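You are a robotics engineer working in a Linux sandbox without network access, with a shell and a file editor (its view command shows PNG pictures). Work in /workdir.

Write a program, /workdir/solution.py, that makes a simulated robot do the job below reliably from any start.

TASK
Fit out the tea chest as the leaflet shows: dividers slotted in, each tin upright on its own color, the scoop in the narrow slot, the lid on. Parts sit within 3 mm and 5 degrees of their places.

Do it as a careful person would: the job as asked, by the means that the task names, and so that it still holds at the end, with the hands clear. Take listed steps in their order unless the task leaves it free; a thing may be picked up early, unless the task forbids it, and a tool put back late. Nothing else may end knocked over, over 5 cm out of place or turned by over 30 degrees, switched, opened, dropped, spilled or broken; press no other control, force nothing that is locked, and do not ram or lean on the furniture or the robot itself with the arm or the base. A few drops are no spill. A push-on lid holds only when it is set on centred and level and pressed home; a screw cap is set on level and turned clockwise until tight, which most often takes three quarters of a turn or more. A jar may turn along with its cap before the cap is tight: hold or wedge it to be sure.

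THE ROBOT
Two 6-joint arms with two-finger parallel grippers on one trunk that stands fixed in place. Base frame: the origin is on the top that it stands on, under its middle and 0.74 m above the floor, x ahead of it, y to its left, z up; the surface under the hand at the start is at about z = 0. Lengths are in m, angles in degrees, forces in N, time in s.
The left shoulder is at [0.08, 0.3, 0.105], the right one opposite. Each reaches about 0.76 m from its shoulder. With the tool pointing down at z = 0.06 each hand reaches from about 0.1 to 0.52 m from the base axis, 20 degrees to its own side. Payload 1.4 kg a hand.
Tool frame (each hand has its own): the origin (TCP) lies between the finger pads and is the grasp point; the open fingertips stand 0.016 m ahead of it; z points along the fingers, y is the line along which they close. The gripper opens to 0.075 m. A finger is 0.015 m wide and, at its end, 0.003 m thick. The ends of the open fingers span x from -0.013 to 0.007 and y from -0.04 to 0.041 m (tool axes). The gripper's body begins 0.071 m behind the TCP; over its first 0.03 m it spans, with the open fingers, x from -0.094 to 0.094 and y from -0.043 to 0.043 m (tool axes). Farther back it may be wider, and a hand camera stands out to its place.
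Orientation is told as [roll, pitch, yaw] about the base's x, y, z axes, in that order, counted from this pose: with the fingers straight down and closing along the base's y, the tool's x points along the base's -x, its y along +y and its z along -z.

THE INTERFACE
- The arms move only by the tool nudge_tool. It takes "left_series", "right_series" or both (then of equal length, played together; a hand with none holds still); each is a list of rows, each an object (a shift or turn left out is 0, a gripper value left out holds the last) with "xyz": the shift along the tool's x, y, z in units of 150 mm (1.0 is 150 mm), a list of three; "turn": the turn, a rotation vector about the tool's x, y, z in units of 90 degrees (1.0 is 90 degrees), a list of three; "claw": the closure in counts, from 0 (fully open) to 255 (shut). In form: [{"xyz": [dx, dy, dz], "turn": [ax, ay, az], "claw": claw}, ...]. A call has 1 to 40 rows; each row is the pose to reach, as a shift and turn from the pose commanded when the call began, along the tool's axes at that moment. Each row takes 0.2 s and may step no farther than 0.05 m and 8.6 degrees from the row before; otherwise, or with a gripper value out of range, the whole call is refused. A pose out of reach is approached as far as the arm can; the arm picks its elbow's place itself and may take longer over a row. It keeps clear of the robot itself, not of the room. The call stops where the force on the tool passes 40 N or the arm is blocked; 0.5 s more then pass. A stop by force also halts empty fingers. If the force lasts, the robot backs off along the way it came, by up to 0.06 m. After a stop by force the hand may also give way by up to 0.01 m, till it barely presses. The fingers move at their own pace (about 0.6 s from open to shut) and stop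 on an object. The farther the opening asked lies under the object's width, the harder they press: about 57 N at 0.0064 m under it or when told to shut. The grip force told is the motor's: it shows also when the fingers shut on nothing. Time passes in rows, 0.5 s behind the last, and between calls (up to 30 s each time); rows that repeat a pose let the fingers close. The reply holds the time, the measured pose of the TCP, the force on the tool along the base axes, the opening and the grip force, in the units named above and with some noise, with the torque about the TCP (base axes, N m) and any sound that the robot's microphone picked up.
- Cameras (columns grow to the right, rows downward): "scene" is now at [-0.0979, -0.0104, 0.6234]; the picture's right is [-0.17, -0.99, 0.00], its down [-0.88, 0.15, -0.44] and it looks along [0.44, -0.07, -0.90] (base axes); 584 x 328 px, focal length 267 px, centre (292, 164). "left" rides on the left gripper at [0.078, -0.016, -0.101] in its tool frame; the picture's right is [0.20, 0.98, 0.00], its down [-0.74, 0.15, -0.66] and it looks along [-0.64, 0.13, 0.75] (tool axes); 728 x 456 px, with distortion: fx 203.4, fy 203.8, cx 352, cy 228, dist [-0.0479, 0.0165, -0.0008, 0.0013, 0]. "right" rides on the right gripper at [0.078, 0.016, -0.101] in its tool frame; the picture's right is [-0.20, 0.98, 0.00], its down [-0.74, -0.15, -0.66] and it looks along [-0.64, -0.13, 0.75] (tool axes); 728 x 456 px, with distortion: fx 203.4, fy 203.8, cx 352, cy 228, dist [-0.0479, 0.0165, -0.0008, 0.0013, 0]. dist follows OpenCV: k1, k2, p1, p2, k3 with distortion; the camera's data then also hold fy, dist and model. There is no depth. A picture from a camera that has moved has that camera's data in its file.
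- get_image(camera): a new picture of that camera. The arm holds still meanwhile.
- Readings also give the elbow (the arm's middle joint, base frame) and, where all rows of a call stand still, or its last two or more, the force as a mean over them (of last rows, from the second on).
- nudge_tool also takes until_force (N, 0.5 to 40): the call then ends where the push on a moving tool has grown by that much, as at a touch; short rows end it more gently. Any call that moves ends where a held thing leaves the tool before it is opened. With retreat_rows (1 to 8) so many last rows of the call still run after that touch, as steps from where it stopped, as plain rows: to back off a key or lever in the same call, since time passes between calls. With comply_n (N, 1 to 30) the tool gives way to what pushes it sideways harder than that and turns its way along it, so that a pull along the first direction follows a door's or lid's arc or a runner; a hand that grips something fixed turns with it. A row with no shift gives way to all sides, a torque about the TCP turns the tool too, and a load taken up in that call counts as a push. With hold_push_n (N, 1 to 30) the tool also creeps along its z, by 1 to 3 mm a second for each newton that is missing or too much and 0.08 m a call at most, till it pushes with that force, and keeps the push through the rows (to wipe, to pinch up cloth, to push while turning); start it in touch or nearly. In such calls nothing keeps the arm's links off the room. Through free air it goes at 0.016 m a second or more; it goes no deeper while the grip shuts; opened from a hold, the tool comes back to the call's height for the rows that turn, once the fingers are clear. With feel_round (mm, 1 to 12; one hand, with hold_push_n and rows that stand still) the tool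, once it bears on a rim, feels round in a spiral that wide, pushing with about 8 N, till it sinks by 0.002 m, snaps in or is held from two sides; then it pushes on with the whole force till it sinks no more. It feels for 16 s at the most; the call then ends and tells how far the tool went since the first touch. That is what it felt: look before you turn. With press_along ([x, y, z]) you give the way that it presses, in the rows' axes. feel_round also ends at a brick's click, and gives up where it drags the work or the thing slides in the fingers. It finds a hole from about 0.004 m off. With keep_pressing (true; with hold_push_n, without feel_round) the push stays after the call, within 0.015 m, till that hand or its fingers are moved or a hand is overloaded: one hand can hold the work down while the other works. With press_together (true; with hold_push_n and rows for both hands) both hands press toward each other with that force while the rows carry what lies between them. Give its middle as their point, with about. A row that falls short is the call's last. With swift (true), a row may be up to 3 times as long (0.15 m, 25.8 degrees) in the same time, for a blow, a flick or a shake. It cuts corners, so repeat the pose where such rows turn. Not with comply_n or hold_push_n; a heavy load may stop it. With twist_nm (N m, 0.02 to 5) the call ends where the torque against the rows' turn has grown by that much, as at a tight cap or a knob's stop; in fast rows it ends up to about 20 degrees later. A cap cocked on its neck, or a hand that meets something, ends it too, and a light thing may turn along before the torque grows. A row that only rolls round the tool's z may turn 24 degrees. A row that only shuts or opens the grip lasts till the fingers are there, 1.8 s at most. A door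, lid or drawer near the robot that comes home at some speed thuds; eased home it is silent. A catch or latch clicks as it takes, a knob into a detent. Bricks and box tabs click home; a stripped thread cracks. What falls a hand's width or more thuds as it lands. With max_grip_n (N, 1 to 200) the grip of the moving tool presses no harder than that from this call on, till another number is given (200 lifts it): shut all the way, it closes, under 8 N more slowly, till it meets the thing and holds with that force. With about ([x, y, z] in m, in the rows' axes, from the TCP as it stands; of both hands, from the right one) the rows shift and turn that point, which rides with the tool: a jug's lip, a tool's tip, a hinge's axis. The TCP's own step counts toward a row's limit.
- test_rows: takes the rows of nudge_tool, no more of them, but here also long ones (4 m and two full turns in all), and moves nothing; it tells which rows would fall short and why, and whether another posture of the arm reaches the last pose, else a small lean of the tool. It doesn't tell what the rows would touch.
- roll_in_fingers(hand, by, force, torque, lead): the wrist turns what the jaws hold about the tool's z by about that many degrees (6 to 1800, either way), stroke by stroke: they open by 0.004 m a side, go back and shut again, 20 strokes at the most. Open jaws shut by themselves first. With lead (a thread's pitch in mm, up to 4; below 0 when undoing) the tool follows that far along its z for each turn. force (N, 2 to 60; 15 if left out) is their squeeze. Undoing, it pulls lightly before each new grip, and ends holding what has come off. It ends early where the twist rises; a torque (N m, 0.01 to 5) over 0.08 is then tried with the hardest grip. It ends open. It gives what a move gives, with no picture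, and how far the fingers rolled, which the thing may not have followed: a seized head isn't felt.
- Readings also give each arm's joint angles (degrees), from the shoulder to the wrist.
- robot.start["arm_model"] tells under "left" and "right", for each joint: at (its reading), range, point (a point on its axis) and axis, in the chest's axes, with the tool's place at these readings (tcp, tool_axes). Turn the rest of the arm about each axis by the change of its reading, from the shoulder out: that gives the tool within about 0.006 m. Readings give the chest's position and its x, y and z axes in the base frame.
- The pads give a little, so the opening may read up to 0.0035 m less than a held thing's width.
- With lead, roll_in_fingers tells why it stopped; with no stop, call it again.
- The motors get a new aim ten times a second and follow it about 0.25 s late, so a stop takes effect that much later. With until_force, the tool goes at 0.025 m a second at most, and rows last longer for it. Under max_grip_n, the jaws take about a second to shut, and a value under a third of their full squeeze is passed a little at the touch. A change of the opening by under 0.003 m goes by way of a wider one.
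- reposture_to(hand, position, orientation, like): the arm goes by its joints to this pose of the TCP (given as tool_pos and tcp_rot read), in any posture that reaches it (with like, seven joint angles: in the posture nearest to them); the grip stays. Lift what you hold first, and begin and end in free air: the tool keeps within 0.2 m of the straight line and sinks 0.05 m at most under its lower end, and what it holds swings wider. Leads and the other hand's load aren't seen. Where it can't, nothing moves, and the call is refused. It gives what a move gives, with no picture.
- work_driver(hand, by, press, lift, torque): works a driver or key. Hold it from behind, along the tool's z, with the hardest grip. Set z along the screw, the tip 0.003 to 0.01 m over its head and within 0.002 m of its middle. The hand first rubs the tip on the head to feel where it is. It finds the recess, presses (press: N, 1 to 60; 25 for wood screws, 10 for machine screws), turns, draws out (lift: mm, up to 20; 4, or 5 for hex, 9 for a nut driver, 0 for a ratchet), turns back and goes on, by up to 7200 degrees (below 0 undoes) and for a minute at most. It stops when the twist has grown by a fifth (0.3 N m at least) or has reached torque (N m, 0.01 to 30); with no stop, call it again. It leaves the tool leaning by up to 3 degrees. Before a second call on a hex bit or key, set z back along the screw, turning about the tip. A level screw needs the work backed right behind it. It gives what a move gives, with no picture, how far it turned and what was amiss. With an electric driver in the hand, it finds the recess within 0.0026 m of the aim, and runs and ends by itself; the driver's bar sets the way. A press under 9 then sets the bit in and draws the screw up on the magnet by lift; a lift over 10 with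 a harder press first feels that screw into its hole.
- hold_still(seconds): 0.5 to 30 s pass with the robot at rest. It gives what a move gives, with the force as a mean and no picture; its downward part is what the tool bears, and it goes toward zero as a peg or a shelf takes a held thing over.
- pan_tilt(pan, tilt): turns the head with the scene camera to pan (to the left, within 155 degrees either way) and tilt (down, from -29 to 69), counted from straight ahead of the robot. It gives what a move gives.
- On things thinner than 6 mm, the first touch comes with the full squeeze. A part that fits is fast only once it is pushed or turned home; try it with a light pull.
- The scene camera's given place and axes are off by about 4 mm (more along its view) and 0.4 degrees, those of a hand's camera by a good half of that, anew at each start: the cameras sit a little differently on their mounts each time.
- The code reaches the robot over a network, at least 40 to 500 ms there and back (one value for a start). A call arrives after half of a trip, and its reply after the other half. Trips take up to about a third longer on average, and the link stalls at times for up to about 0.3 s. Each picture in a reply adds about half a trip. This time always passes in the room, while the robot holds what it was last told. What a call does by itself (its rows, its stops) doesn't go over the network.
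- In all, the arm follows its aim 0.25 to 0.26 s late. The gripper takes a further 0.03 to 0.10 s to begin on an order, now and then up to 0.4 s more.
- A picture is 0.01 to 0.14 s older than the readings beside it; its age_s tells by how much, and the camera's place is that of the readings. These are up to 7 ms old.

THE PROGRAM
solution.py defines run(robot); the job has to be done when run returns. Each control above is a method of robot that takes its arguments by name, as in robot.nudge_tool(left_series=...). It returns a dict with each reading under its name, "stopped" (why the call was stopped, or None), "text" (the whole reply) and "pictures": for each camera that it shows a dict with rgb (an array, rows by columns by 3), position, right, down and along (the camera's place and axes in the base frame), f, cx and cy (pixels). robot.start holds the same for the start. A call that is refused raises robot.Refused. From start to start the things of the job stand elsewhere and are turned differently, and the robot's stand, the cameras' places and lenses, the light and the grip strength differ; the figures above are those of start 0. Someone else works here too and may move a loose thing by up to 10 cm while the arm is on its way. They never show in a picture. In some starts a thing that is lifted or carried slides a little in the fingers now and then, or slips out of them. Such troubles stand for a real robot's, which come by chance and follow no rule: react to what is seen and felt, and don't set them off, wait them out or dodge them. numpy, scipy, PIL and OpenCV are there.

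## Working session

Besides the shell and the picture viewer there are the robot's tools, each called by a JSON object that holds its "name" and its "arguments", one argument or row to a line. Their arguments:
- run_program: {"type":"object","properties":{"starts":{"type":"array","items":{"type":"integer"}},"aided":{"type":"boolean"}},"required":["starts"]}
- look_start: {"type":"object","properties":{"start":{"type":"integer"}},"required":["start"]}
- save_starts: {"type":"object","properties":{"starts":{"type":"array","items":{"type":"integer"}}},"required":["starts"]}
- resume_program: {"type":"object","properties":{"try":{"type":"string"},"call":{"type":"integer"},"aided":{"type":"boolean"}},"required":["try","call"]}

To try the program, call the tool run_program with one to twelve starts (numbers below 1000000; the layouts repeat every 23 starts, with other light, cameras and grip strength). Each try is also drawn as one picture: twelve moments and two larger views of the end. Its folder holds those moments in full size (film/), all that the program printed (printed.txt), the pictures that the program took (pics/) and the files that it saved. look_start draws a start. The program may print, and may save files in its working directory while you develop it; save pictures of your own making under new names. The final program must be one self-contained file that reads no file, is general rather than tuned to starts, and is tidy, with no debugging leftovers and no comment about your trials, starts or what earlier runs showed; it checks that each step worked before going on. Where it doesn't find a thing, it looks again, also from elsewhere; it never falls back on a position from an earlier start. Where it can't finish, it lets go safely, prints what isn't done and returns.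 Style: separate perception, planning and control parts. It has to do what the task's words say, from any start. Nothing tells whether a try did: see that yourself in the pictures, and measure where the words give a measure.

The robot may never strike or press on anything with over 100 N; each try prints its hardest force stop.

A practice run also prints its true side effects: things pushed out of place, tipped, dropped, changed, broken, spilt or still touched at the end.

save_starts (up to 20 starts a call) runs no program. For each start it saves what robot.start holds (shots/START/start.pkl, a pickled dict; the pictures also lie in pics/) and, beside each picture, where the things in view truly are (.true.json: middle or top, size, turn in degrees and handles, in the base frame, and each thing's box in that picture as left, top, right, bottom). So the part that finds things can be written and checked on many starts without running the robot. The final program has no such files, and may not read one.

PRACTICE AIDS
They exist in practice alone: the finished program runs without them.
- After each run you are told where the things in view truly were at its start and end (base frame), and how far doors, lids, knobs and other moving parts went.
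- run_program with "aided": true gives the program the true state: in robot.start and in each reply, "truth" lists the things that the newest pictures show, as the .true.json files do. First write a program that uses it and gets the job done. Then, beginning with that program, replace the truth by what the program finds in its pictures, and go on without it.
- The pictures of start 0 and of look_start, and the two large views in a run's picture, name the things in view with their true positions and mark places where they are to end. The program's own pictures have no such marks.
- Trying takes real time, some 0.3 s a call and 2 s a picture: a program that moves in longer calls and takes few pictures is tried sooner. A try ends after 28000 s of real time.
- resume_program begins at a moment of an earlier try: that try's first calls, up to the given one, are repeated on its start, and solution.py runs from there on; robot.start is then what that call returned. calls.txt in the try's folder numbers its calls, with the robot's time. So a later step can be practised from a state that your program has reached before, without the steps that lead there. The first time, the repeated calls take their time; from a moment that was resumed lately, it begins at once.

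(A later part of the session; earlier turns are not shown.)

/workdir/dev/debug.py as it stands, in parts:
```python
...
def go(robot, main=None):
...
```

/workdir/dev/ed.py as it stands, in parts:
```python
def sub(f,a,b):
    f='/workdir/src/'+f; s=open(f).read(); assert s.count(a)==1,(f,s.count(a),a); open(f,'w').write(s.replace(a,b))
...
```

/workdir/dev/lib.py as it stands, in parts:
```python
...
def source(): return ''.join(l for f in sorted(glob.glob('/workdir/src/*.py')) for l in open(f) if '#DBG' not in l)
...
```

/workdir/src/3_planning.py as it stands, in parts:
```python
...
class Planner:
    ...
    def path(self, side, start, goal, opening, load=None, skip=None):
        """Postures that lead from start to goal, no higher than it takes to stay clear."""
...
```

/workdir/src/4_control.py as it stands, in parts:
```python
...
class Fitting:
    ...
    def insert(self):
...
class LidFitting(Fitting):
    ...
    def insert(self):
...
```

```bash
cd /workdir; cat src/4_control.py
```

```text
# ======================================================================================
# Control
# ======================================================================================


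class Setback(Exception):
    """A step didn't go as it should."""


class Lost(Setback):
    """A thing isn't where it was thought to be."""

    def __init__(self, thing):
        super().__init__(f"the {thing.name} isn't where it was")
        self.thing = thing


class Arm:
    """Moves one arm.  Its aim runs ahead of its readings by a lag, which friction causes."""

    FRICTION = np.radians([0.1, 0.25, 0.2, 0.33, 0.42, 0.46])
    SLACK = np.radians([0.9, 1.2, 1.0, 1.6, 1.6, 2.2])
    STIFFNESS = np.array([80, 80, 80, 12, 10, 10])
    OPEN = 0.075

    def __init__(self, robot, side):
        self.robot, self.side, self.name = robot, side, "left" if side > 0 else "right"
        self.linkage = Linkage(side)
        self.calibration = Calibration(self.linkage)
        self.lag, self.heading = np.zeros(6), np.ones(6)
        self.part = self.held = None      # what it holds, and that part's pose in the tool frame
        self.note(robot.start)
        self.aim, self.aim_known = self.reading, False

    @property
    def joints(self):
        return self.reading + self.calibration.offsets

    @property
    def intended(self):
        """The pose that the present aim stands for."""
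        return self.linkage.tool(self.aim + self.calibration.offsets - self.lag)

    @property
    def tool(self):
        return self.linkage.tool(self.joints)

    @property
    def load(self):
        """Points on what it holds, in the tool frame."""
        return None if self.part is None else self.part.outline(self.held)

    @property
    def is_empty(self):
        return self.part is None or self.width < self.part.width - 0.004

    def note(self, reply):
        rotation = Rotation.from_euler("xyz", reply[self.name + "_tcp_rot"], degrees=True).as_matrix()
        self.reading = self.linkage.posture(pose(rotation @ TOOL_DOWN, reply[self.name + "_tool_pos"]))
        self.width = reply[self.name + "_width"]

    def regain_aim(self):
        """Gives the arm an aim in absolute terms, from which its later steps count."""
        joints = self.linkage.raised(self.reading, 0.01)
        tool = self.linkage.tool(joints)
        angles = Rotation.from_matrix(tool[:3, :3] @ TOOL_DOWN).as_euler("xyz", degrees=True)
        try:
            self.note(self.robot.reposture_to(hand=self.name, position=tool[:3, 3].tolist(),
                                              orientation=angles.tolist()))
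            self.aim = joints
        except self.robot.Refused:
            self.aim = self.reading
        self.aim_known = True

    def send(self, aims, opening=None, **options):
        """Runs through aims for the joints, one a row."""
        for first in range(0, len(aims), 40):
            chunk = np.asarray(aims[first:first + 40])
            steps = inverse(self.linkage.tool(self.aim)) @ self.linkage.tools(chunk)
            rows = [{"xyz": (step[:3, 3] / 0.15).tolist(), "turn": (turn_of(step) / (90 * DEG)).tolist()}
                    for step in steps]
            if opening is not None:
                rows[0]["claw"] = int(np.clip(round(255 * (1 - opening / self.OPEN)), 0, 255))
            try:
                reply = self.robot.nudge_tool(**{self.name + "_series": rows}, **options)
            except self.robot.Refused as refusal:
                raise Setback(f"a move of the {self.name} arm was refused: {refusal}") from refusal
            self.note(reply)
            self.aim = chunk[-1]
            if reply["stopped"] or "out of reach" in reply["text"]:
                self.aim, self.aim_known = self.reading, "is now the measured" in reply["text"]
                self.lag = np.zeros(6)
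                if "until_force" not in options or not reply["stopped"]:
                    raise Setback(f"the {self.name} arm was stopped: {reply['stopped'] or 'out of reach'}")
                print("   touch:", reply["stopped"])  #DBG
                break
        if self.part is not None and self.is_empty:
            raise Setback(f"the {self.part.name} slipped out")

    def aim_for(self, joints):
        return joints - self.calibration.offsets + self.lag

    def set_fingers(self, opening):
        self.send([self.aim] * 2, opening)

    def head(self, heading):
        """Shifts the lag of the joints that turn back, to help them over their friction."""
        self.lag = self.lag + (heading - self.heading) * self.FRICTION
        self.heading = heading

    def follow(self, path, opening=None):
        """Goes along postures in free air, and closes in on the last."""
        self.lag = self.heading * self.FRICTION
        self.close_in(self.linkage.tool(path[-1]), path[1:-1], opening, 0.75)

    def close_in(self, goal, lead=(), opening=None, learning=0.4):
        """Comes down to a pose with each joint from the same side as before, so that friction
        and play leave the same error each time, and that error is allowed for."""
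        joints = self.linkage.posture(goal)
        rise = self.linkage.raised(joints, 0.008) - joints
        self.head(np.where([0, 1, 1, 1, 0, 0] * rise > 0, -1, 1))
        aim, back = self.aim_for(joints), -self.heading * np.maximum(np.abs(rise), self.SLACK)
        rows = paced(self.linkage, [self.aim, *[self.aim_for(row) + back for row in lead], aim + back],
                     0.03 if self.part else 0.042)[1:]
        self.send([*rows, *[aim + share * back for share in (1, 0.5, 0.2, 0, 0, 0)]], opening)
        self.lag = self.lag + learning * (self.aim - self.reading - self.lag)

    def glide(self, *goals, stride=0.008, **options):
        """Goes straight from pose to pose."""
        aims = []
        for start, goal in zip((self.intended, *goals), goals):
            line = np.array([blend(start, goal, share) for share in np.linspace(0, 1, 9)])
            joints = paced(self.linkage, self.linkage.postures(line), stride)
            for before, after in zip(joints, joints[1:]):
                self.head(np.where(np.abs(after - before) > 0.04 * DEG, np.sign(after - before), self.heading))
                aims.append(self.aim_for(after))
        self.send(aims + aims[-1:], **options)

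    def weave(self, goals, pushes, point):
        """Runs through poses that go to and fro, which frees the joints of their lag.  At each, a
        point of the tool also pushes with a force on whatever holds it back."""
        self.lag, self.heading = np.zeros(6), np.zeros(6)
        aims = []
        for joints, push in zip(self.linkage.postures(np.array(goals)), pushes):
            places = spread_over(self.linkage.tools(joints + 1e-4 * np.eye(7, 6)), point[None])[:, 0]
            aims.append(self.aim_for(joints) + (places[:6] - places[6]) @ push / 1e-4 / self.STIFFNESS)
        self.send(aims)

    def rise(self, height):
        """Goes straight up, as far as the wrist lets it."""
        self.glide(self.linkage.tool(self.linkage.raised(self.joints, height)))


class Fitting:
    """Steers the part in a hand into its seat, by that hand's camera.  Heights count from the seat."""

    def __init__(self, arm, eyes, chest, seat):
        self.arm, self.eyes, self.chest, self.seat, self.part = arm, eyes, chest, seat, arm.part
        self.seen = chest.pose
        outline = self.part.outline(upright())
        self.foot = outline[outline[:, 2] < 0.001]

    def look(self):
        view = self.eyes.hand_view(self.arm)
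        if not self.eyes.locate_held(self.arm, view):
            raise Setback(f"the {self.part.name} can't be seen in the fingers")
        self.seen = self.eyes.locate(self.arm, view, self.chest)

    def glance(self):
        """Looks while the part is in the chest.  What is hidden then is taken to be as it was."""
        view = self.eyes.hand_view(self.arm)
        self.eyes.locate_held(self.arm, view)
        try:
            self.seen = self.eyes.locate(self.arm, view, self.chest, (0, 0.01))
        except Lost:
            self.seen = self.chest.pose
            print("   blind")  #DBG

    def report(self, tag, height):  #DBG
        e = inverse(self.seen @ shifted(self.seat, height * Z)) @ self.arm.tool @ self.arm.held  #DBG
        print("  ", tag, (e[:3, 3] * 1000).round(2), np.degrees(turn_of(e)).round(2), "top", round((self.errors()[:, 2].max() - height) * 1000, 1), "chest", (self.chest.pose[:2, 3] * 1000).round(1), round(yaw_of(self.chest.pose) / DEG, 1))  #DBG

    def goal(self, height):
        return self.seen @ shifted(self.seat, height * Z) @ inverse(self.arm.held)

    def offset(self):
        """The part's pose, counted from its seat."""
        return inverse(self.seen @ self.seat) @ self.arm.tool @ self.arm.held

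    def errors(self):
        """How far the points of the part's foot are from their places, along the part's axes."""
        return carry(self.offset(), self.foot) - self.foot

    def has_sunk(self, height):
        self.glance()
        self.report("sink %.0f" % (height * 1000), height)  #DBG
        return self.errors()[:, 2].max() < height + 0.004

    def line_up(self, goal):
        """Comes to a pose over the mouth; goal gives that pose by what was seen last."""
        for _ in range(5):
            self.arm.close_in(goal())
            self.look()
            self.report("line", self.part.depth + 0.006)  #DBG
            if stray(carry(self.arm.held, self.foot), self.arm.tool, goal()) < self.part.play:
                break

    def enter(self):
        self.line_up(lambda: self.goal(self.part.depth + 0.006))
        return self.sink(self.part.depth - 0.008, 0.002)

    def sink(self, height, stride=0.004):
        self.arm.glide(self.goal(height), stride=stride, until_force=20)
        return self.has_sunk(height)

    def centre(self, height):
        """Shifts the part to the middle of its seat, just above the floor."""
        for _ in range(5):
            if np.linalg.norm(self.offset()[:2, 3]) < 0.0012:
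                break
            error = (self.offset()[:3, 3] - height * Z) * [0.8, 0.8, 0.5]
            self.arm.glide(shifted(self.arm.intended, -(self.seen @ self.seat)[:3, :3] @ error), stride=0.002)
            self.glance()
            self.report("centre", height)  #DBG

    def go_down(self):
        if self.sink(0.003):
            self.centre(0.003)
            return True
        return False

    def set_home(self):
        self.arm.glide(shifted(self.arm.intended, -(self.offset()[2, 3] + 0.001) * Z), stride=0.002)
        self.glance()  #DBG
        self.report("home", 0)  #DBG

    def lift_out(self):
        """Levels the part where it is, so that it can't jam, and draws it out."""
        self.arm.glide(self.goal(self.errors()[:, 2].max()), self.goal(self.part.depth + 0.016), stride=0.004)
        self.look()

    def insert(self):
        self.arm.close_in(self.goal(self.part.depth + 0.022))
        self.look()
        for _ in range(5):
            if self.enter() and self.go_down():
                return self.set_home()
            self.lift_out()
        raise Setback(f"the {self.part.name} doesn't go in")


class DividerFitting(Fitting):
    """The joints stick and slip by more than the play of a groove, so the grooves have to guide.
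    The end under the camera dips into the chest and feels along the wall for its groove.  While it
    stays pressed in there, the other end comes down and wags till it drops into its own."""

    DIP, BACK, PUSH = 0.0065, 0.007, 1.6

    def slanted(self, near, far, along=0.0, across=0.0, wag=0.0):
        """The tool's pose with the divider's ends at two heights over the rim."""
        half = self.part.half_length
        slant = pose(turn(np.arcsin((far - near) / (2 * half)) * Y), [half + along, across, self.part.depth + near])
        return (self.seen @ self.seat @ upright(yaw=wag / half) @ slant @ upright(-half)
                @ inverse(self.arm.held))

    def feel(self, stages, cycles, rows):
        """Weaves through stages: a share of the time, the first three arguments of slanted, the
        amplitudes of the other two, and the push toward the near end."""
        shares = np.linspace(0, 1, rows + 1)[1:]
        steps = np.column_stack([np.interp(shares, np.array(stages)[:, 0], column)
                                 for column in np.array(stages).T[1:]])
        steps[:, 3:5] *= np.sin(2 * np.pi * cycles * shares)[:, None]
        self.arm.weave([self.slanted(*step[:5]) for step in steps], steps[:, 5:] * (self.seen @ self.seat)[:3, 0],
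                       carry(self.arm.held, self.part.half_length * X))

    def enter(self):
        dip, back, push = self.DIP, self.BACK, self.PUSH
        self.line_up(lambda: self.slanted(0.006, 0.024, -back))
        self.feel([(0.0, 0.006, 0.024, -back, 0, 0, 0), (0.15, -dip, 0.012, -back, 0, 0, 0),
                   (0.35, -dip, 0.012, 0, 0.002, 0, 0.3 * push), (0.8, -dip, 0.012, 0, 0.009, 0, push),
                   (0.95, -dip, 0.012, 0, 0, 0, push)], 4, 40)
        self.glance()
        near = carry(self.offset(), self.part.half_length * X) - self.part.half_length * X
        print("   near end", (near * 1000).round(1), np.degrees(turn_of(self.offset())).round(1))  #DBG
        if near[0] < -0.002 or near[2] > self.part.depth - 0.003:
            return False
        self.feel([(0.0, -dip, 0.012, 0, 0, 0, push), (0.15, -dip, 0.002, 0, 0, 0.001, push),
                   (0.75, -dip, -0.004, 0, 0, 0.0026, push), (0.95, -0.008, -0.008, 0, 0, 0, 0)], 4, 40)
        return self.has_sunk(self.part.depth - 0.008)

    def go_down(self):
        return self.sink(0.012) and self.sink(0.002)


class LidFitting(Fitting):
    """The lid hides the chest from the hand's camera, so it is set on by touch: one corner dips
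    outside the chest's lip and is drawn against it, and then the lid is laid flat."""

    CORNER = np.array([1, 1, 0]) / np.sqrt(2)

    def look(self):
        self.eyes.locate_held(self.arm, self.eyes.hand_view(self.arm))
        self.seen = self.arm.calibration.chest

    def dipped(self, height, outward, tilt):
        dip = pose(turn(tilt * DEG * np.cross(Z, self.CORNER)), self.seat[:3, 3] + height * Z + outward * self.CORNER)
        return self.seen @ dip @ pose(self.seat[:3, :3]) @ inverse(self.arm.held)

    def insert(self):
        self.arm.close_in(self.goal(self.part.depth + 0.012))
        for _ in range(3):
            self.look()
            for _ in range(2):
                self.arm.close_in(self.dipped(0.02, 0.005, 3.3))
            self.report("hover", 0.02)  #DBG
            for stage in ((0.0095, 0.005, 3.3), (0.0095, -0.005, 3.3), (0.002, -0.005, 0), (-0.003, -0.002, 0)):
                self.arm.glide(self.dipped(*stage), stride=0.002)
                self.report("stage", 0)  #DBG
            self.look()
            self.report("down", 0)  #DBG
            if self.errors()[:, 2].max() < 0.0035:
                return
            self.arm.glide(shifted(self.arm.tool, 0.02 * Z))
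        raise Setback("the lid doesn't go on")
```

```bash
cd /workdir; cat src/5_job.py; cat dev/debug.py dev/x6.py
```

```text
# ======================================================================================
# The job
# ======================================================================================

CARRY_HEIGHT = 0.085      # of a part's foot, when it comes over the chest
LOOKOUTS = np.radians([[swing, shoulder, 80 - shoulder, 85, 0, 0]
                       for shoulder in (-10, 22) for swing in (62, 20, -25, -70)])


class Job:
    def __init__(self, robot):
        self.workplace = Workplace()
        self.chest = self.workplace.chest
        self.arms = {side: Arm(robot, side) for side in (1, -1)}
        self.eyes = Eyes(robot, self.arms, self.workplace)
        self.planner = Planner(self.workplace, self.eyes.is_bare)

    # ---- getting about

    def travel(self, arm, joints, opening=None):
        self.park(self.arms[-arm.side])
        self.go(arm, joints, opening)

    def go(self, arm, joints, opening=None):
        if not arm.aim_known:
            arm.regain_aim()
        linkage, start, end = arm.linkage, arm.joints, joints
        lead, tail = [], []
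        if start[0] * arm.side > 100 * DEG:
            start = linkage.aloft(end[0])
            lead = paced(linkage, [arm.joints, start], 0.012)
        if end[0] * arm.side > 100 * DEG:
            end = linkage.aloft(start[0])
            tail = paced(linkage, [end, joints], 0.012)
        path = self.planner.path(arm.side, start, end, max(arm.width, opening or 0), arm.load, arm.part)
        arm.follow([*lead, *path, *tail], opening)

    def park(self, arm):
        if np.abs(arm.joints - arm.linkage.parked).max() > 8 * DEG:
            self.go(arm, arm.linkage.parked)

    # ---- finding things

    def views(self):
        """Sets of pictures of the table: first the scene camera's, then one after another from the hands."""
        for arm in self.arms.values():
            self.park(arm)
        yield [self.eyes.scene_view(pan) for pan in (0, 25, -25)]
        for postures in (LOOKOUTS[:4], LOOKOUTS[4:]):
            for arm in self.arms.values():
                for joints in postures * [-arm.side, 1, 1, 1, 1, 1]:
                    if arm.part is None and self.planner.is_clear(arm.side, joints, arm.width):
                        self.travel(arm, joints)
                        view = self.eyes.hand_view(arm)
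                        self.eyes.block_robot(view, arm)
                        yield [view]

    def find(self, things):
        """Looks for things from place after place, till it is sure of them all."""
        best = {thing: (0.5 * thing.sure, None) for thing in things}
        for number, views in enumerate(self.views()):
            first = self.eyes.overview is None
            if first:
                self.eyes.find_leaflets(views[0])
            for thing in things:
                if thing.pose is None:
                    best[thing] = max(best[thing], *(self.eyes.best_sighting(view, thing) for view in views),
                                      key=lambda sighting: sighting[0])
                    if best[thing][0] > thing.sure - 0.008 * number:
                        thing.move_to(best[thing][1])
            if first:
                self.eyes.keep_overview(views[0])
            print("  find", views[0].name, {t.name[:3]: round(best[t][0], 2) for t in things if t.pose is None or not number})  #DBG
            if all(thing.pose is not None for thing in things):
                break
        for thing in things:
            thing.move_to(best[thing][1])
        if self.chest in things and self.chest.pose is not None:
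            for arm in self.arms.values():
                arm.calibration.expect_chest(self.chest.pose, 0.012)

    def require(self, thing):
        if thing.pose is None:
            self.find([thing])
        if thing.pose is None:
            raise Setback(f"the {thing.name} can't be found")

    # ---- handling

    def look_at(self, arm, part):
        return self.eyes.locate_part(arm, self.eyes.hand_view(arm), part)

    def pick(self, arm, part, tool):
        """Takes a part as planned, unless it turns out to have moved too far for that."""
        before, grip, opening = part.pose, inverse(part.pose) @ tool, self.planner.opening(part)
        self.travel(arm, arm.linkage.posture(shifted(tool, part.rise * Z)), opening)
        view = self.eyes.hand_view(arm)
        self.eyes.locate_part(arm, view, part)
        self.eyes.check_neighbours(view, self.workplace.holder(part))
        distance, angle = gap_between(before, part.pose)
        cost = self.planner.table_options(arm.side, part, part.pose, grip[None], (0,))[0].cost
        if distance > 0.025 or angle > 15 * DEG or not np.isfinite(cost):
            return
        for _ in range(3):
            arm.close_in(shifted(part.pose @ grip, 0.025 * Z))
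            self.look_at(arm, part)
            if stray(finger_points(opening)[:16], arm.tool, part.pose @ grip) < 0.15 * (opening - part.width) + 0.0005:
                break
        arm.glide(part.pose @ grip)
        arm.set_fingers(0)
        if not part.width - 0.004 < arm.width < part.width + 0.003:
            raise Setback(f"the fingers missed the {part.name}")
        seen, _ = self.look_at(arm, part)
        arm.part, arm.held = part, inverse(arm.tool) @ seen
        d = arm.held @ grip  #DBG
        print("  width", arm.width, "held vs plan", (d[:3, 3] * 1000).round(1), np.degrees(turn_of(d)).round(1), np.degrees(arm.joints).round())  #DBG
        self.workplace.holder(part).contents.pop(part, None)
        arm.glide(shifted(arm.tool, part.rise * Z))

    def let_go(self, arm, opening, rise):
        arm.part = None
        arm.set_fingers(opening)
        arm.glide(shifted(arm.tool, rise * Z))

    def set_down(self, arm, part, tool):
        spot = stood_up(tool @ arm.held, 0)
        self.travel(arm, arm.linkage.posture(shifted(tool, part.rise * Z)))
        self.eyes.locate_held(arm, self.eyes.hand_view(arm))
        arm.close_in(shifted(spot @ inverse(arm.held), 0.02 * Z))
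        arm.glide(shifted(spot @ inverse(arm.held), -0.003 * Z), stride=0.005)
        part.pose, part.relay_cost = spot, 2 * part.relay_cost
        self.let_go(arm, part.opening, part.rise)

    def viewpoint(self, arm, tool):
        """A posture near a pose over the chest, from which the camera sees the chest past the lid."""
        options = []
        for offset in np.vstack([circle(radius, 0, 12) for radius in (0.11, 0.14, 0.18)]):
            joints = arm.linkage.raised(arm.linkage.posture(shifted(tool, offset)), 0)
            if self.planner.is_clear(arm.side, joints, arm.width, arm.load, arm.part):
                points = self.eyes.in_sight(arm, arm.linkage.tool(joints), self.chest)
                options.append((min(points, 260) - 600 * np.linalg.norm(offset), joints))
        print("  viewpoints", sorted(round(o[0]) for o in options)[-3:], len(options))  #DBG
        if not options:
            raise Setback("there is no room to look at the chest")
        return max(options, key=lambda option: option[0])[1]

    def seat(self, arm, part):
        """Sets a part into the chest, unless the chest turns out to have moved too far for that."""
        before, tool = self.chest.pose, self.planner.seat_options(arm.side, part, inverse(arm.held)[None])[0].tool
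        seat = inverse(before) @ tool @ arm.held
        above = arm.linkage.raised(arm.linkage.posture(tool), CARRY_HEIGHT - seat[2, 3])
        print("  seat", np.degrees(arm.linkage.posture(tool)).round())  #DBG
        fitting = (DividerFitting if isinstance(part, Divider) else Fitting)(arm, self.eyes, self.chest, seat)
        self.travel(arm, self.viewpoint(arm, arm.linkage.tool(above)) if isinstance(part, Lid) else above)
        fitting.look()
        distance, angle = gap_between(fitting.goal(0), tool)
        if distance > 0.02 or angle > 10 * DEG:
            return False
        if isinstance(part, Lid):
            fitting = LidFitting(arm, self.eyes, self.chest, seat)
            self.go(arm, above)
        fitting.insert()
        self.chest.contents[part] = seat
        self.chest.move_to(self.chest.pose)
        self.let_go(arm, self.planner.opening(part), 0.05)
        return self.sits_well(arm, part)

    def sits_well(self, arm, part):
        seen, chest = self.look_at(arm, part)
        error = inverse(chest @ self.chest.contents[part]) @ seen
        print("  PLACED", (error[:3, 3] * 1000).round(2), np.degrees(turn_of(error)).round(2))  #DBG
        return part.is_home(error)

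    def survey(self, arm, lid, grip):
        """Lets the empty hand measure the chest from where it will set the lid on."""
        tool = self.planner.seat_options(arm.side, lid, grip[None])[0].tool
        self.travel(arm, arm.linkage.raised(arm.linkage.posture(tool), 0.035), lid.opening)
        self.eyes.locate(arm, self.eyes.hand_view(arm), self.chest)

    def advance(self, part):
        """Takes the next step with a part, and tells whether it then sits in its place."""
        self.require(self.chest)
        arm = next((arm for arm in self.arms.values() if arm.part is part), None)
        if arm is None:
            self.require(self.workplace.holder(part))
            leg = self.planner.next_leg(part)
            arm = self.arms[leg.side]
            if isinstance(part, Lid) and leg.end is None and part not in self.chest.contents:
                self.survey(arm, part, inverse(part.pose) @ leg.start)
            self.pick(arm, part, leg.start)
            return False
        leg = self.planner.next_leg(part, arm.side, arm.held)
        if leg.end is None:
            return self.seat(arm, part)
        self.set_down(arm, part, leg.end)
        return False

    def recover(self):
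        """Brings the hands up to a safe height after a setback."""
        for arm in self.arms.values():
            if arm.part is not None and arm.is_empty:
                arm.part.pose, arm.part = stood_up(arm.tool @ arm.held, 0), None
            if arm.tool[2, 3] < 0.12:
                if arm.part is None:
                    arm.set_fingers(min(arm.width + RELEASE, arm.OPEN))
                arm.rise(0.125 - arm.tool[2, 3])

    def fit_in(self, part):
        setback = None
        for _ in range(16):
            try:
                if setback is not None:
                    self.recover()
                setback = None
                if self.advance(part):
                    return
            except Setback as error:
                setback = error
                print("  SETBACK", error)  #DBG
                if isinstance(error, Lost):
                    error.thing.refuted.append(error.thing.pose)
                    error.thing.move_to(None)
        raise setback or Setback(f"the {part.name} doesn't sit in its place")

    def withdraw(self):
        """Sets down whatever the hands hold, and takes them clear of the table."""
        for _ in range(3):
            try:
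                self.recover()
                for arm in self.arms.values():
                    if arm.part is not None:
                        self.set_down(arm, arm.part, self.planner.resting_place(arm.side, arm.part, arm.held))
                    self.park(arm)
                return
            except Setback as error:
                print(f"While withdrawing, {error}.")

    def run(self):
        workplace = self.workplace
        to_do = list(workplace.parts)
        try:
            self.find([self.chest, workplace.lid, workplace.rest, *workplace.tins, workplace.scoop])
            while to_do:
                print("==", to_do[0].name)  #DBG
                self.fit_in(to_do[0])
                to_do.pop(0)
        except Setback as error:
            print(f"Stopped, as {error}. Not in place: {', '.join(part.name for part in to_do)}.")
        self.withdraw()


def run(robot):
    Job(robot).run()
"""dev wrapper: runs the src program with logging and overlays"""
import lib, time, traceback, os, pickle
from lib import *
from harness import Spy
def go(robot, main=None):
    out0=sys.stdout; sys.stdout=open("trace.txt","w",buffering=1)
    spy=Spy(robot); os.makedirs('ov',exist_ok=True); t0=time.time()
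    pic0=Eyes.picture
    def picture(self,camera):
        p=self.robot.get_image(camera=camera)['pictures'][camera]; v=View(p); v.pic=p; v.cam=camera; v.name=f'{spy._n:03d}'; v.items=[]; return v
    Eyes.picture=picture
    last={}
    hv0=Eyes.hand_view
    def hand_view(self,arm):
        v=hv0(self,arm); rs=[o.robot for o in (self,*self.arms.values())]
        for o in (self,*self.arms.values()): o.robot=None
        ov,self.overview=self.overview,None
        pickle.dump((self,arm.side,{k:x for k,x in v.pic.items() if k!='rgb'}),open(f'ov/{v.name}.pkl','wb'))
        self.overview=ov
        for o in (self,*self.arms.values()): o.robot=spy
        return v
    Eyes.hand_view=hand_view
    def flush():
        v=last.pop('v',None)
        if v is not None and v.items:
            cv2.imwrite(f'ov/{v.name}.jpg',overlay(v,v.items,2,blocked=v.blocked),[1,88])
    def add(v,shape,T):
        if last.get('v') is not v: flush()
        last['v']=v; v.items.append((shape,T))
    m0=Eyes.measure
    def measure(self,view,thing,reach):
        f=m0(self,view,thing,reach); add(view,thing.shape,f.pose@np.eye(4)); view.items[-1]=(thing.shape,inverse(view.pose)@f.pose)
        d=inverse(thing.pose)@f.pose
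        print(f'    [{view.name}] {thing.name} r{reach} sup {f.support:.2f} n {f.points} d',(d[:3,3]*1000).round(1),np.degrees(turn_of(d)).round(1)); return f
    Eyes.measure=measure
    w0=Eyes.locate_within
    def locate_within(self,view,*a):
        if last.get('v') is not view: flush()
        last['v']=view; return w0(self,view,*a)
    Eyes.locate_within=locate_within
    h0=Eyes.locate_held
    def locate_held(self,arm,view,*a,**k):
        try: return h0(self,arm,view,*a,**k)
        finally: add(view,arm.part.shape,inverse(view.pose)@arm.tool@arm.held)
    Eyes.locate_held=locate_held
    ov0=overlay
    def flush():
        v=last.pop('v',None)
        if v is not None and v.items:
            cv2.imwrite(f'ov/{v.name}.jpg',ov0(v,[(s,v.pose@T) for s,T in v.items],2),[1,88])
    try: (main or lib.run)(spy)
    except Exception: traceback.print_exc(file=sys.stdout)
    flush(); print("real time",round(time.time()-t0)); sys.stdout=out0
from lib import *
def main(robot):
    J=Job(robot); w=J.workplace
    J.find([w.chest,w.lid,w.rest])
    for part in w.dividers[:2]:
        print('==',part.name)
        for _ in range(4):
            try:
                if not any(a.part for a in J.arms.values()): J.require(w.rest); J.advance(part)
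            except Lost as e: print(e); e.thing.move_to(None)
        arm=next(a for a in J.arms.values() if a.part)
        tool=J.planner.seat_options(arm.side,part,inverse(arm.held)[None])[0].tool; seat=inverse(w.chest.pose)@tool@arm.held
        J.travel(arm,arm.linkage.raised(arm.linkage.posture(tool),CARRY_HEIGHT-seat[2,3]))
        F=DividerFitting(arm,J.eyes,w.chest,seat); F.look(); D=part.depth
        arm.close_in(F.goal(D+.022)); F.look()
        long=part is w.dividers[0]
        trials=[(0,0,0),(1.5,0,0),(-1.5,0,0),(0,1.5,0),(0,-1.5,0),(0,0,.6),(1,-1,-.5),(0,0,0)] if long else [(0,0,0),(1,0,0),(-1,0,-.7),(0,1.5,0),(0,-1,.7),(0,0,0)]
        for k,(dx,dy,yaw) in enumerate(trials):
            print('TRIAL',dx,dy,yaw)
            F.seat=seat@upright(dx*1e-3,dy*1e-3,0,yaw*DEG)
            ok=F.enter(); F.seat=seat; print('   RESULT',ok)
            if ok and not long:
                ok=F.sink(.012); print('   SECOND',ok)
            if k<len(trials)-1: F.lift_out()
        if not ok: F.lift_out(); F.insert()
        F.go_down()
        F.set_home(); w.chest.contents[part]=seat; w.chest.move_to(w.chest.pose); J.let_go(arm,part.opening,.05); J.sits_well(arm,part)
```

```bash
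cd /workdir; for s in 46 55; do echo ---- $s; grep -v '^    \[' runs/025_start$s/trace.txt | grep -v "line\|MOVED" | cut -c1-130; done
```

```text
---- 46
  find 006 {'che': 1.16, 'lid': 1.14, 'div': 1.13}
== long divider
  plan long divider -1  0.11
  width 0.0041 held vs plan [ 0.  -0.3 -0.5] [0.5 0.8 0.4] [-43.  -3. 128.  55.   0.  44.]
TRIAL 0 0 0
   near end [-0.5 -0.9 32.4] [ 0.1  6.4 -0.1]
   sink 30 [-0.09  0.13 -0.23] [-0.17  0.1  -0.12] top -0.1 chest [ 243.  -179.1] 88.4
   RESULT True
TRIAL 1.5 0 0
   near end [-2.1 -0.7 31.6] [-0.2  6.4 -0.4]
   RESULT False
TRIAL -1.5 0 0
   near end [ 1.1 -0.9 32.9] [ 0.2  5.6 -0.4]
   sink 30 [-1.99 -1.4   3.4 ] [-0.74  5.2   0.14] top 11.2 chest [ 241.2 -176.9] 89.7
   RESULT False
TRIAL 0 1.5 0
   near end [-1.5 -2.1 32. ] [-0.2  6.2 -0.7]
   sink 30 [-0.86 -1.14  0.65] [-0.74  0.35 -0.15] top 1.2 chest [ 240.  -173.9] 90.5
   RESULT True
TRIAL 0 -1.5 0
   near end [-1.4  0.6 32. ] [ 0.1  6.2 -0. ]
   sink 30 [-2.14  0.04  2.67] [-0.5   5.33  0.26] top 10.7 chest [ 238.9 -173.4] 90.7
   RESULT False
TRIAL 0 0 0.6
   near end [-1.8 -1.6 31.4] [ 0.1  6.4 -0.5]
   sink 30 [-1.43 -1.07  2.85] [-0.52  4.35 -0.42] top 9.4 chest [ 237.8 -170.7] 91.2
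   RESULT False
TRIAL 1 -1 -0.5
   near end [-2.3  0.9 32.3] [-0.   6.1  0.1]
   RESULT False
TRIAL 0 0 0
   near end [-1.3 -0.8 32.5] [ 0.3  6.2 -0.5]
   sink 30 [-1.63  0.26  0.06] [ 0.07  0.37 -0.24] top 0.6 chest [ 235.6 -163.7] 92.1
   RESULT True
   sink 12 [-1.16  0.36 -1.59] [ 0.27  0.15 -0.15] top -1.4 chest [ 235.  -162.8] 92.2
   sink 2 [-0.86  0.26 -0.59] [ 0.05 -0.02 -0.08] top -0.6 chest [ 234.9 -162.4] 92.1
   home [-0.8  -0.17 -0.92] [-0.01  0.43 -0.26] top -0.3 chest [ 235.2 -162.6] 92.2
  PLACED [-0.2   0.03  0.04] [ 0.04  0.   -0.1 ]
== first short divider
  plan first short divider -1  1.11
  width 0.0041 held vs plan [-0.7 -0.4  0.2] [-0.3 -1.1  0.1] [-54.  -6. 130.  56.  -0.  34.]
TRIAL 0 0 0
   near end [-0.6  0.  32.6] [-0.1  9.6 -0.5]
   sink 30 [-0.3   0.03 -0.13] [0.12 0.13 0.49] top 0.0 chest [ 234.8 -162.5] 92.5
   RESULT True
   sink 12 [-0.6  -0.14 -0.65] [-0.11  0.11  0.48] top -0.5 chest [ 234.9 -162.5] 92.4
   SECOND True
TRIAL 1 0 0
   near end [-1.6  0.3 32.8] [-0.1  9.6 -0.4]
   sink 30 [-1.1  -0.14  0.54] [0.1  0.37 0.31] top 0.9 chest [ 235.5 -162.5] 92.7
   RESULT True
   sink 12 [-0.53 -0.1   0.48] [0.08 0.27 0.44] top 0.8 chest [ 235. -162.] 92.7
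   SECOND True
TRIAL -1 0 -0.7
   near end [ 0.3  0.1 32. ] [ 0.   9.  -0.7]
   sink 30 [ 0.4   0.05 -0.46] [ 0.25 -0.09  0.41] top -0.4 chest [ 235.8 -161.7] 93.0
   RESULT True
   sink 12 [-0.58 -0.02 -0.29] [-0.02  0.4  -0.19] top 0.1 chest [ 235.7 -161.7] 93.1
   SECOND True
TRIAL 0 1.5 0
   near end [-0.7 -1.7 31.2] [-0.3  9.2 -1.1]
   sink 30 [-0.48 -1.75  0.18] [-0.26  0.13  0.33] top 0.3 chest [ 238.  -159.3] 93.7
   RESULT True
   sink 12 [-0.52 -0.22 -0.77] [-0.42  0.21  0.32] top -0.5 chest [ 237.9 -160.1] 93.7
   SECOND True
TRIAL 0 -1 0.7
   near end [-0.5 -0.  32.1] [-0.3  9.5 -0.5]
   sink 30 [-0.1   0.79  0.49] [-0.07 -0.01 -0.04] top 0.5 chest [ 238.1 -160.2] 93.8
   RESULT True
   sink 12 [-0.54  0.04 -1.27] [-0.03 -0.07  0.19] top -1.2 chest [ 238.2 -159.9] 93.6
   SECOND True
TRIAL 0 0 0
   near end [-0.6 -0.3 31.8] [-0.5  9.1 -0.4]
   sink 30 [-0.24 -0.23  0.4 ] [-0.2   0.2   0.32] top 0.6 chest [ 238.4 -160.1] 93.8
   RESULT True
   sink 12 [-0.53 -0.35 -0.13] [-0.16  0.13  0.3 ] top 0.0 chest [ 238.7 -160.4] 93.8
   SECOND True
   sink 12 [-0.45 -0.41 -1.15] [-0.15  0.15  0.24] top -1.0 chest [ 238.9 -160.8] 93.6
   sink 2 [-0.54 -0.57 -0.98] [-0.15  0.3   0.06] top -0.7 chest [ 238.8 -160.7] 93.7
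   home [-0.54 -0.61 -0.63] [-0.11  0.2   0.05] top -0.4 chest [ 238.6 -160.6] 93.8
  PLACED [-0.39 -0.43  0.04] [-0.34 -0.   -0.17]
real time 407
---- 55
  find 006 {'che': 1.13, 'lid': 1.09, 'div': 0.9}
== long divider
  plan long divider 1  0.32
  width 0.004 held vs plan [-0.4 -0.  -0.6] [0.2 0.9 0.2] [-60.  43.  65.  70.   6.  65.]
TRIAL 0 0 0
   near end [-0.9 -0.2 32.4] [ 0.   6.4 -0.2]
   sink 30 [-0.27  0.01 -0.72] [-0.38  0.19  0.1 ] top -0.4 chest [258.7 176.1] 11.1
   RESULT True
TRIAL 1.5 0 0
   near end [-2.3 -0.7 32.8] [ 0.2  6.1 -0.2]
   RESULT False
TRIAL -1.5 0 0
   near end [ 0.8 -0.7 33. ] [-0.1  5.6 -0.2]
   sink 30 [-0.53 -0.07 -1.17] [-0.22  4.94 -0.09] top 6.2 chest [261.7 179. ] 11.4
   RESULT False
TRIAL 0 1.5 0
   near end [-1.3 -2.2 32. ] [ 0.1  5.9 -0.7]
   sink 30 [-0.84 -1.39 -0.32] [-0.55  0.41  0.07] top 0.3 chest [264.7 181.6] 11.9
   RESULT True
TRIAL 0 -1.5 0
   near end [-1.3  0.8 32.3] [0.2 5.9 0.2]
   sink 30 [-1.62  0.98 -1.02] [ 0.18  0.46 -0.12] top -0.3 chest [266.6 182.5] 11.9
   RESULT True
TRIAL 0 0 0.6
   near end [ 0.3 -1.6 33.4] [ 0.3  5.6 -0.4]
   sink 30 [ 0.08 -0.24 -0.66] [-0.24  0.27 -0.27] top -0.2 chest [268.8 185.2] 12.5
   RESULT True
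TRIAL 1 -1 -0.5
   near end [-1.   1.4 31.4] [0.1 6.2 0.3]
   sink 30 [-2.5   1.07  0.56] [-0.08  6.49 -0.17] top 10.3 chest [269.1 185.2] 12.0
   RESULT False
TRIAL 0 0 0
   near end [-0.3 -0.7 32. ] [ 0.   6.  -0.5]
   sink 30 [-0.55 -0.07 -0.6 ] [-0.11  0.18  0.13] top -0.3 chest [271.1 186.9] 12.6
   RESULT True
   sink 12 [-0.54 -0.05 -0.36] [-0.04  0.23  0.11] top -0.0 chest [271.  186.8] 12.8
   sink 2 [-0.67 -0.1   0.73] [-0.04 -0.29  0.05] top 1.2 chest [271.1 186.8] 12.8
   home [-0.45 -0.17  2.61] [-0.18 -0.47  0.04] top 3.3 chest [271.3 186.9] 12.8
  PLACED [-0.22  0.11  0.02] [-0.05 -0.    0.03]
== first short divider
  plan first short divider 1  1.38
  width 0.004 held vs plan [ 0.8  0.5 -0.9] [-0.  -0.4  0. ] [-64.  39.  71.  66.   5.  54.]
TRIAL 0 0 0
   near end [-1.   0.4 31.8] [-0.1  9.5 -0.5]
   sink 30 [-0.88 -0.23 -0.58] [0.13 0.21 0.01] top -0.4 chest [272.4 185.6] 13.3
   RESULT True
   sink 12 [-0.5   0.38 -0.8 ] [0.03 0.27 0.09] top -0.5 chest [272.  185.4] 13.3
   SECOND True
TRIAL 1 0 0
   near end [-2.   0.3 32.5] [-0.2  9.8 -0.3]
   sink 30 [-0.86 -0.43 -1.71] [0.3  0.37 0.07] top -1.3 chest [272.3 185. ] 13.2
   RESULT True
   sink 12 [-0.8   0.42 -0.79] [-0.14  0.14  0.03] top -0.6 chest [272.2 184.6] 13.1
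   SECOND True
TRIAL -1 0 -0.7
   near end [ 0.1  0.9 32.4] [ 0.1  9.  -0.2]
   sink 30 [ 1.04  0.11 -0.43] [0.17 0.1  0.24] top -0.3 chest [272.2 184.9] 13.2
   RESULT True
   sink 12 [-0.5   0.18 -0.93] [-0.31  0.31 -0.17] top -0.6 chest [272.  184.6] 13.3
   SECOND True
TRIAL 0 1.5 0
   near end [-1.  -1.  31.8] [-0.2  9.2 -0.8]
   sink 30 [-1.41 -0.35  4.17] [ 0.61  5.35 -0.37] top 9.6 chest [272.6 184.1] 13.5
   RESULT False
TRIAL 0 -1 0.7
   near end [-1.5  0.3 32.1] [ 0.3  9.2 -0.6]
   sink 30 [-0.49  0.72 -0.21] [ 0.69  0.4  -0.29] top 0.2 chest [272.6 183.4] 13.8
   RESULT True
   sink 12 [-1.25 -0.04 -0.31] [0.15 0.36 0.25] top 0.1 chest [272.9 183.5] 13.7
   SECOND True
TRIAL 0 0 0
   near end [-1.8  0.3 32.5] [ 0.1  9.2 -0.8]
   sink 30 [-0.87 -0.47 -0.19] [0.08 0.36 0.28] top 0.2 chest [273.1 182.2] 14.0
   RESULT True
   sink 12 [-1.26 -0.53 -0.84] [0.2  0.15 0.2 ] top -0.7 chest [273.  181.9] 13.9
   SECOND True
   sink 12 [-1.25 -0.5  -1.14] [0.19 0.16 0.21] top -1.0 chest [273.1 181.8] 13.9
   sink 2 [-1.08 -0.51 -1.16] [0.13 0.16 0.19] top -1.0 chest [273.2 181.8] 13.9
   home [-1.52 -0.43  0.27] [0.2  1.1  0.21] top 1.4 chest [273.2 181.6] 13.8
  PLACED [-0.29 -0.53  0.  ] [-0.45  0.01  0.1 ]
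real time 467
```

```bash
cd /workdir; cp -r src /tmp/src_bak4; python - <<'E'
import sys; sys.path.insert(0,'dev')
from ed import *
sub('4_control',"DIP, BACK, PUSH = 0.0065, 0.007, 1.6","DIP, BACK, PUSH = 0.0065, 0.007, 1.35")
sub('4_control',"if near[0] < -0.002 or","if near[0] < -0.0028 or")
E
cat dev/ed.py; cat > solution.py <<'E'
import sys; sys.path.insert(0,'/workdir/dev')
import debug
def run(robot): debug.go(robot)
E
grep -n "PUSH =\|near\[0\]" src/4_control.py
```

```text
def sub(f,a,b):
    f='/workdir/src/'+f; s=open(f).read(); assert s.count(a)==1,(f,s.count(a),a); open(f,'w').write(s.replace(a,b))
def between(f,a,b,new):
    f='/workdir/src/'+f; s=open(f).read(); assert s.count(a)==1,(f,s.count(a),a); i=s.index(a); j=s.index(b,i+1) if b else len(s); open(f,'w').write(s[:i]+new+s[j:])
258:    DIP, BACK, PUSH = 0.0065, 0.007, 1.6
286:        if near[0] < -0.002 or near[2] > self.part.depth - 0.003:
Traceback (most recent call last):
  File "<stdin>", line 3, in <module>
  File "/workdir/dev/ed.py", line 2, in sub
    f='/workdir/src/'+f; s=open(f).read(); assert s.count(a)==1,(f,s.count(a),a); open(f,'w').write(s.replace(a,b))
                           ~~~~^^^
FileNotFoundError: [Errno 2] No such file or directory: '/workdir/src/4_control'
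```

```bash
cd /workdir; python - <<'E'
import sys; sys.path.insert(0,'dev')
from ed import *
sub('4_control.py',"DIP, BACK, PUSH = 0.0065, 0.007, 1.6","DIP, BACK, PUSH = 0.0065, 0.007, 1.35")
sub('4_control.py',"if near[0] < -0.002 or","if near[0] < -0.0028 or")
E
grep -n "PUSH =\|near\[0\]" src/4_control.py; python -c "
import sys; sys.path.insert(0,'dev'); import lib; print(len(lib.source().splitlines()))"
```

```text
258:    DIP, BACK, PUSH = 0.0065, 0.007, 1.35
286:        if near[0] < -0.0028 or near[2] > self.part.depth - 0.003:
1988
```

{"name": "run_program", "arguments": {
  "starts": [1,2,3,4]
}}

```text
start 1: the program ran to its end; ended at 1783 s after 701 calls; force stops 0; side effects: none; picture: runs/026_start1/film.png
truly, at the start (base frame, m): tea chest middle [0.378, 0.193, 0.023], turned -163.0 degrees; long divider middle [0.2, -0.03, 0.027], turned -83.0 degrees; short divider middle [0.164, -0.035, 0.027], turned -83.0 degrees; short divider middle [0.128, -0.039, 0.027], turned -83.0 degrees; red tea tin middle [0.193, 0.261, 0.03], turned -175.0 degrees; green tea tin middle [0.379, 0.578, 0.03], turned 77.0 degrees; blue tea tin middle [0.342, 0.44, 0.03], turned -100.0 degrees; yellow tea tin middle [0.599, 0.603, 0.03], turned -95.0 degrees; purple tea tin middle [0.218, 0.432, 0.03], turned -173.0 degrees; black tea tin middle [0.439, 0.371, 0.03], turned 112.0 degrees; tea scoop middle [0.134, 0.517, 0.009], turned 4.0 degrees; tea chest lid middle [0.491, -0.091, 0.032], turned -90.0 degrees; candelabra arm middle [0.349, -0.416, 0.051], turned 0.0 degrees; candelabra arm middle [0.349, -0.463, 0.051], turned 0.0 degrees; small tier middle [0.255, 0.71, 0.017], turned -90.0 degrees; candelabra arm middle [0.349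, -0.51, 0.051], turned 0.0 degrees
truly, at the end (base frame, m): tea chest middle [0.367, 0.208, 0.023], turned -161.0 degrees; long divider middle [0.374, 0.188, 0.027], turned 19.0 degrees; short divider middle [0.4, 0.197, 0.027], turned -71.0 degrees; short divider middle [0.347, 0.178, 0.027], turned -71.0 degrees; red tea tin middle [0.434, 0.18, 0.038], turned 157.0 degrees; green tea tin middle [0.382, 0.161, 0.038], turned -70.0 degrees; blue tea tin middle [0.33, 0.143, 0.038], turned -114.0 degrees; yellow tea tin middle [0.417, 0.232, 0.038], turned -58.0 degrees; purple tea tin middle [0.365, 0.213, 0.038], turned -150.0 degrees; black tea tin middle [0.312, 0.195, 0.038], turned 78.0 degrees; tea scoop middle [0.35, 0.264, 0.017], turned -162.0 degrees; tea chest lid middle [0.491, -0.091, 0.032], turned -90.0 degrees; small tier middle [0.255, 0.71, 0.017], turned -90.0 degrees; crown middle [0.275, 0.815, 0.011], turned -90.0 degrees; large tier middle [0.42, 0.72, 0.017], turned -90.0 degrees

start 2: the program ran to its end; ended at 211 s after 107 calls; force stops 0; side effects: none; picture: runs/026_start2/film.png
truly, at the start (base frame, m): tea chest middle [0.301, -0.272, 0.023], turned 6.0 degrees; long divider middle [0.221, -0.479, 0.027], turned -102.0 degrees; short divider middle [0.186, -0.471, 0.027], turned -102.0 degrees; short divider middle [0.151, -0.464, 0.027], turned -102.0 degrees; red tea tin middle [0.078, -0.075, 0.03], turned 157.0 degrees; green tea tin middle [0.313, -0.038, 0.03], turned -91.0 degrees; blue tea tin middle [0.522, 0.077, 0.03], turned 152.0 degrees; yellow tea tin middle [0.454, -0.053, 0.03], turned 106.0 degrees; purple tea tin middle [0.202, 0.062, 0.03], turned -4.0 degrees; black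 tea tin middle [0.131, -0.162, 0.03], turned -162.0 degrees; tea scoop middle [0.27, -0.116, 0.009], turned -166.0 degrees; tea chest lid middle [0.407, -0.564, 0.032], turned -84.0 degrees; large tier middle [0.42, 0.22, 0.017], turned -90.0 degrees; medium tier middle [0.44, 0.385, 0.017], turned -90.0 degrees; crown middle [0.275, 0.315, 0.011], turned -90.0 degrees; small tier middle [0.255, 0.21, 0.017], turned -90.0 degrees
truly, at the end (base frame, m): tea chest middle [0.301, -0.272, 0.023], turned 6.0 degrees; long divider middle [0.239, -0.023, 0.019], turned 62.0 degrees; short divider middle [0.186, -0.471, 0.027], turned -102.0 degrees; short divider middle [0.151, -0.464, 0.027], turned -102.0 degrees; red tea tin middle [0.078, -0.075, 0.03], turned 157.0 degrees; green tea tin middle [0.313, -0.038, 0.03], turned -91.0 degrees; blue tea tin middle [0.522, 0.077, 0.03], turned 152.0 degrees; yellow tea tin middle [0.454, -0.053, 0.03], turned 106.0 degrees; purple tea tin middle [0.202, 0.062, 0.03], turned -4.0 degrees; black tea tin middle [0.131, -0.162, 0.03], turned -162.0 degrees; tea scoop middle [0.27, -0.116, 0.009], turned -166.0 degrees; tea chest lid middle [0.407, -0.564, 0.032], turned -84.0 degrees

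start 3: the program ran to its end; ended at 1142 s after 461 calls; force stops 0; side effects: none; picture: runs/026_start3/film.png
truly, at the start (base frame, m): tea chest middle [0.232, -0.177, 0.023], turned 107.0 degrees; long divider middle [0.225, -0.432, 0.027], turned -124.0 degrees; short divider middle [0.195, -0.412, 0.027], turned -124.0 degrees; short divider middle [0.165, -0.391, 0.027], turned -124.0 degrees; red tea tin middle [0.424, -0.193, 0.03], turned 46.0 degrees; green tea tin middle [0.439, -0.111, 0.03], turned -178.0 degrees; blue tea tin middle [0.267, 0.0, 0.03], turned 43.0 degrees; yellow tea tin middle [0.418, 0.175, 0.03], turned 69.0 degrees; purple tea tin middle [0.372, 0.091, 0.03], turned 124.0 degrees; black tea tin middle [0.189, -0.019, 0.03], turned 175.0 degrees; tea scoop middle [0.092, 0.088, 0.009], turned 2.0 degrees; tea chest lid middle [0.439, -0.53, 0.032], turned -151.0 degrees; large tier middle [0.42, 0.32, 0.017], turned -90.0 degrees; small tier middle [0.255, 0.31, 0.017], turned -90.0 degrees; divider rest middle [0.195, -0.412, 0.01], turned -124.0 degrees; crown middle [0.275, 0.415, 0.011], turned -90.0 degrees
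truly, at the end (base frame, m): tea chest middle [0.232, -0.177, 0.023], turned 107.0 degrees; long divider middle [0.211, -0.184, 0.027], turned 107.0 degrees; short divider middle [0.219, -0.211, 0.027], turned -163.0 degrees; short divider middle [0.203, -0.157, 0.027], turned 17.0 degrees; red tea tin middle [0.199, -0.248, 0.038], turned 18.0 degrees; green tea tin middle [0.182, -0.191, 0.038], turned 124.0 degrees; blue tea tin middle [0.167, -0.137, 0.038], turned 121.0 degrees; yellow tea tin middle [0.418, 0.175, 0.03], turned 69.0 degrees; purple tea tin middle [0.241, -0.177, 0.038], turned 62.0 degrees; black tea tin middle [0.22, -0.122, 0.038], turned 163.0 degrees; tea scoop middle [0.092, 0.088, 0.009], turned 2.0 degrees; tea chest lid middle [0.439, -0.53, 0.032], turned -151.0 degrees

start 4: the program ran to its end; ended at 568 s after 192 calls; force stops 0; side effects: none; picture: runs/026_start4/film.png
truly, at the start (base frame, m): tea chest middle [0.333, 0.134, 0.023], turned -67.0 degrees; long divider middle [0.228, -0.149, 0.027], turned -62.0 degrees; short divider middle [0.196, -0.166, 0.027], turned -62.0 degrees; short divider middle [0.165, -0.183, 0.027], turned -62.0 degrees; red tea tin middle [0.415, 0.348, 0.03], turned -58.0 degrees; green tea tin middle [0.609, 0.429, 0.03], turned 130.0 degrees; blue tea tin middle [0.068, 0.098, 0.03], turned -91.0 degrees; yellow tea tin middle [0.187, 0.435, 0.03], turned -153.0 degrees; purple tea tin middle [0.15, 0.165, 0.03], turned -46.0 degrees; black tea tin middle [0.372, -0.079, 0.03], turned -105.0 degrees; tea scoop middle [0.298, 0.385, 0.009], turned -49.0 degrees; tea chest lid middle [0.416, -0.255, 0.032], turned -86.0 degrees; candelabra arm middle [0.349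, -0.516, 0.051], turned 0.0 degrees; leaflet middle [0.612, 0.126, 0.133], turned -88.0 degrees; divider rest middle [0.196, -0.166, 0.01], turned -62.0 degrees; candelabra arm middle [0.349, -0.563, 0.051], turned 0.0 degrees
truly, at the end (base frame, m): tea chest middle [0.334, 0.134, 0.023], turned -67.0 degrees; long divider middle [0.354, 0.143, 0.027], turned -67.0 degrees; short divider middle [0.198, -0.165, 0.027], turned -62.0 degrees; short divider middle [0.167, -0.182, 0.027], turned -62.0 degrees; red tea tin middle [0.415, 0.348, 0.03], turned -58.0 degrees; green tea tin middle [0.609, 0.429, 0.03], turned 130.0 degrees; blue tea tin middle [0.068, 0.098, 0.03], turned -91.0 degrees; yellow tea tin middle [0.187, 0.435, 0.03], turned -153.0 degrees; purple tea tin middle [0.15, 0.165, 0.03], turned -46.0 degrees; black tea tin middle [0.372, -0.079, 0.03], turned -105.0 degrees; tea scoop middle [0.298, 0.385, 0.009], turned -49.0 degrees; tea chest lid middle [0.416, -0.255, 0.032], turned -86.0 degrees
```

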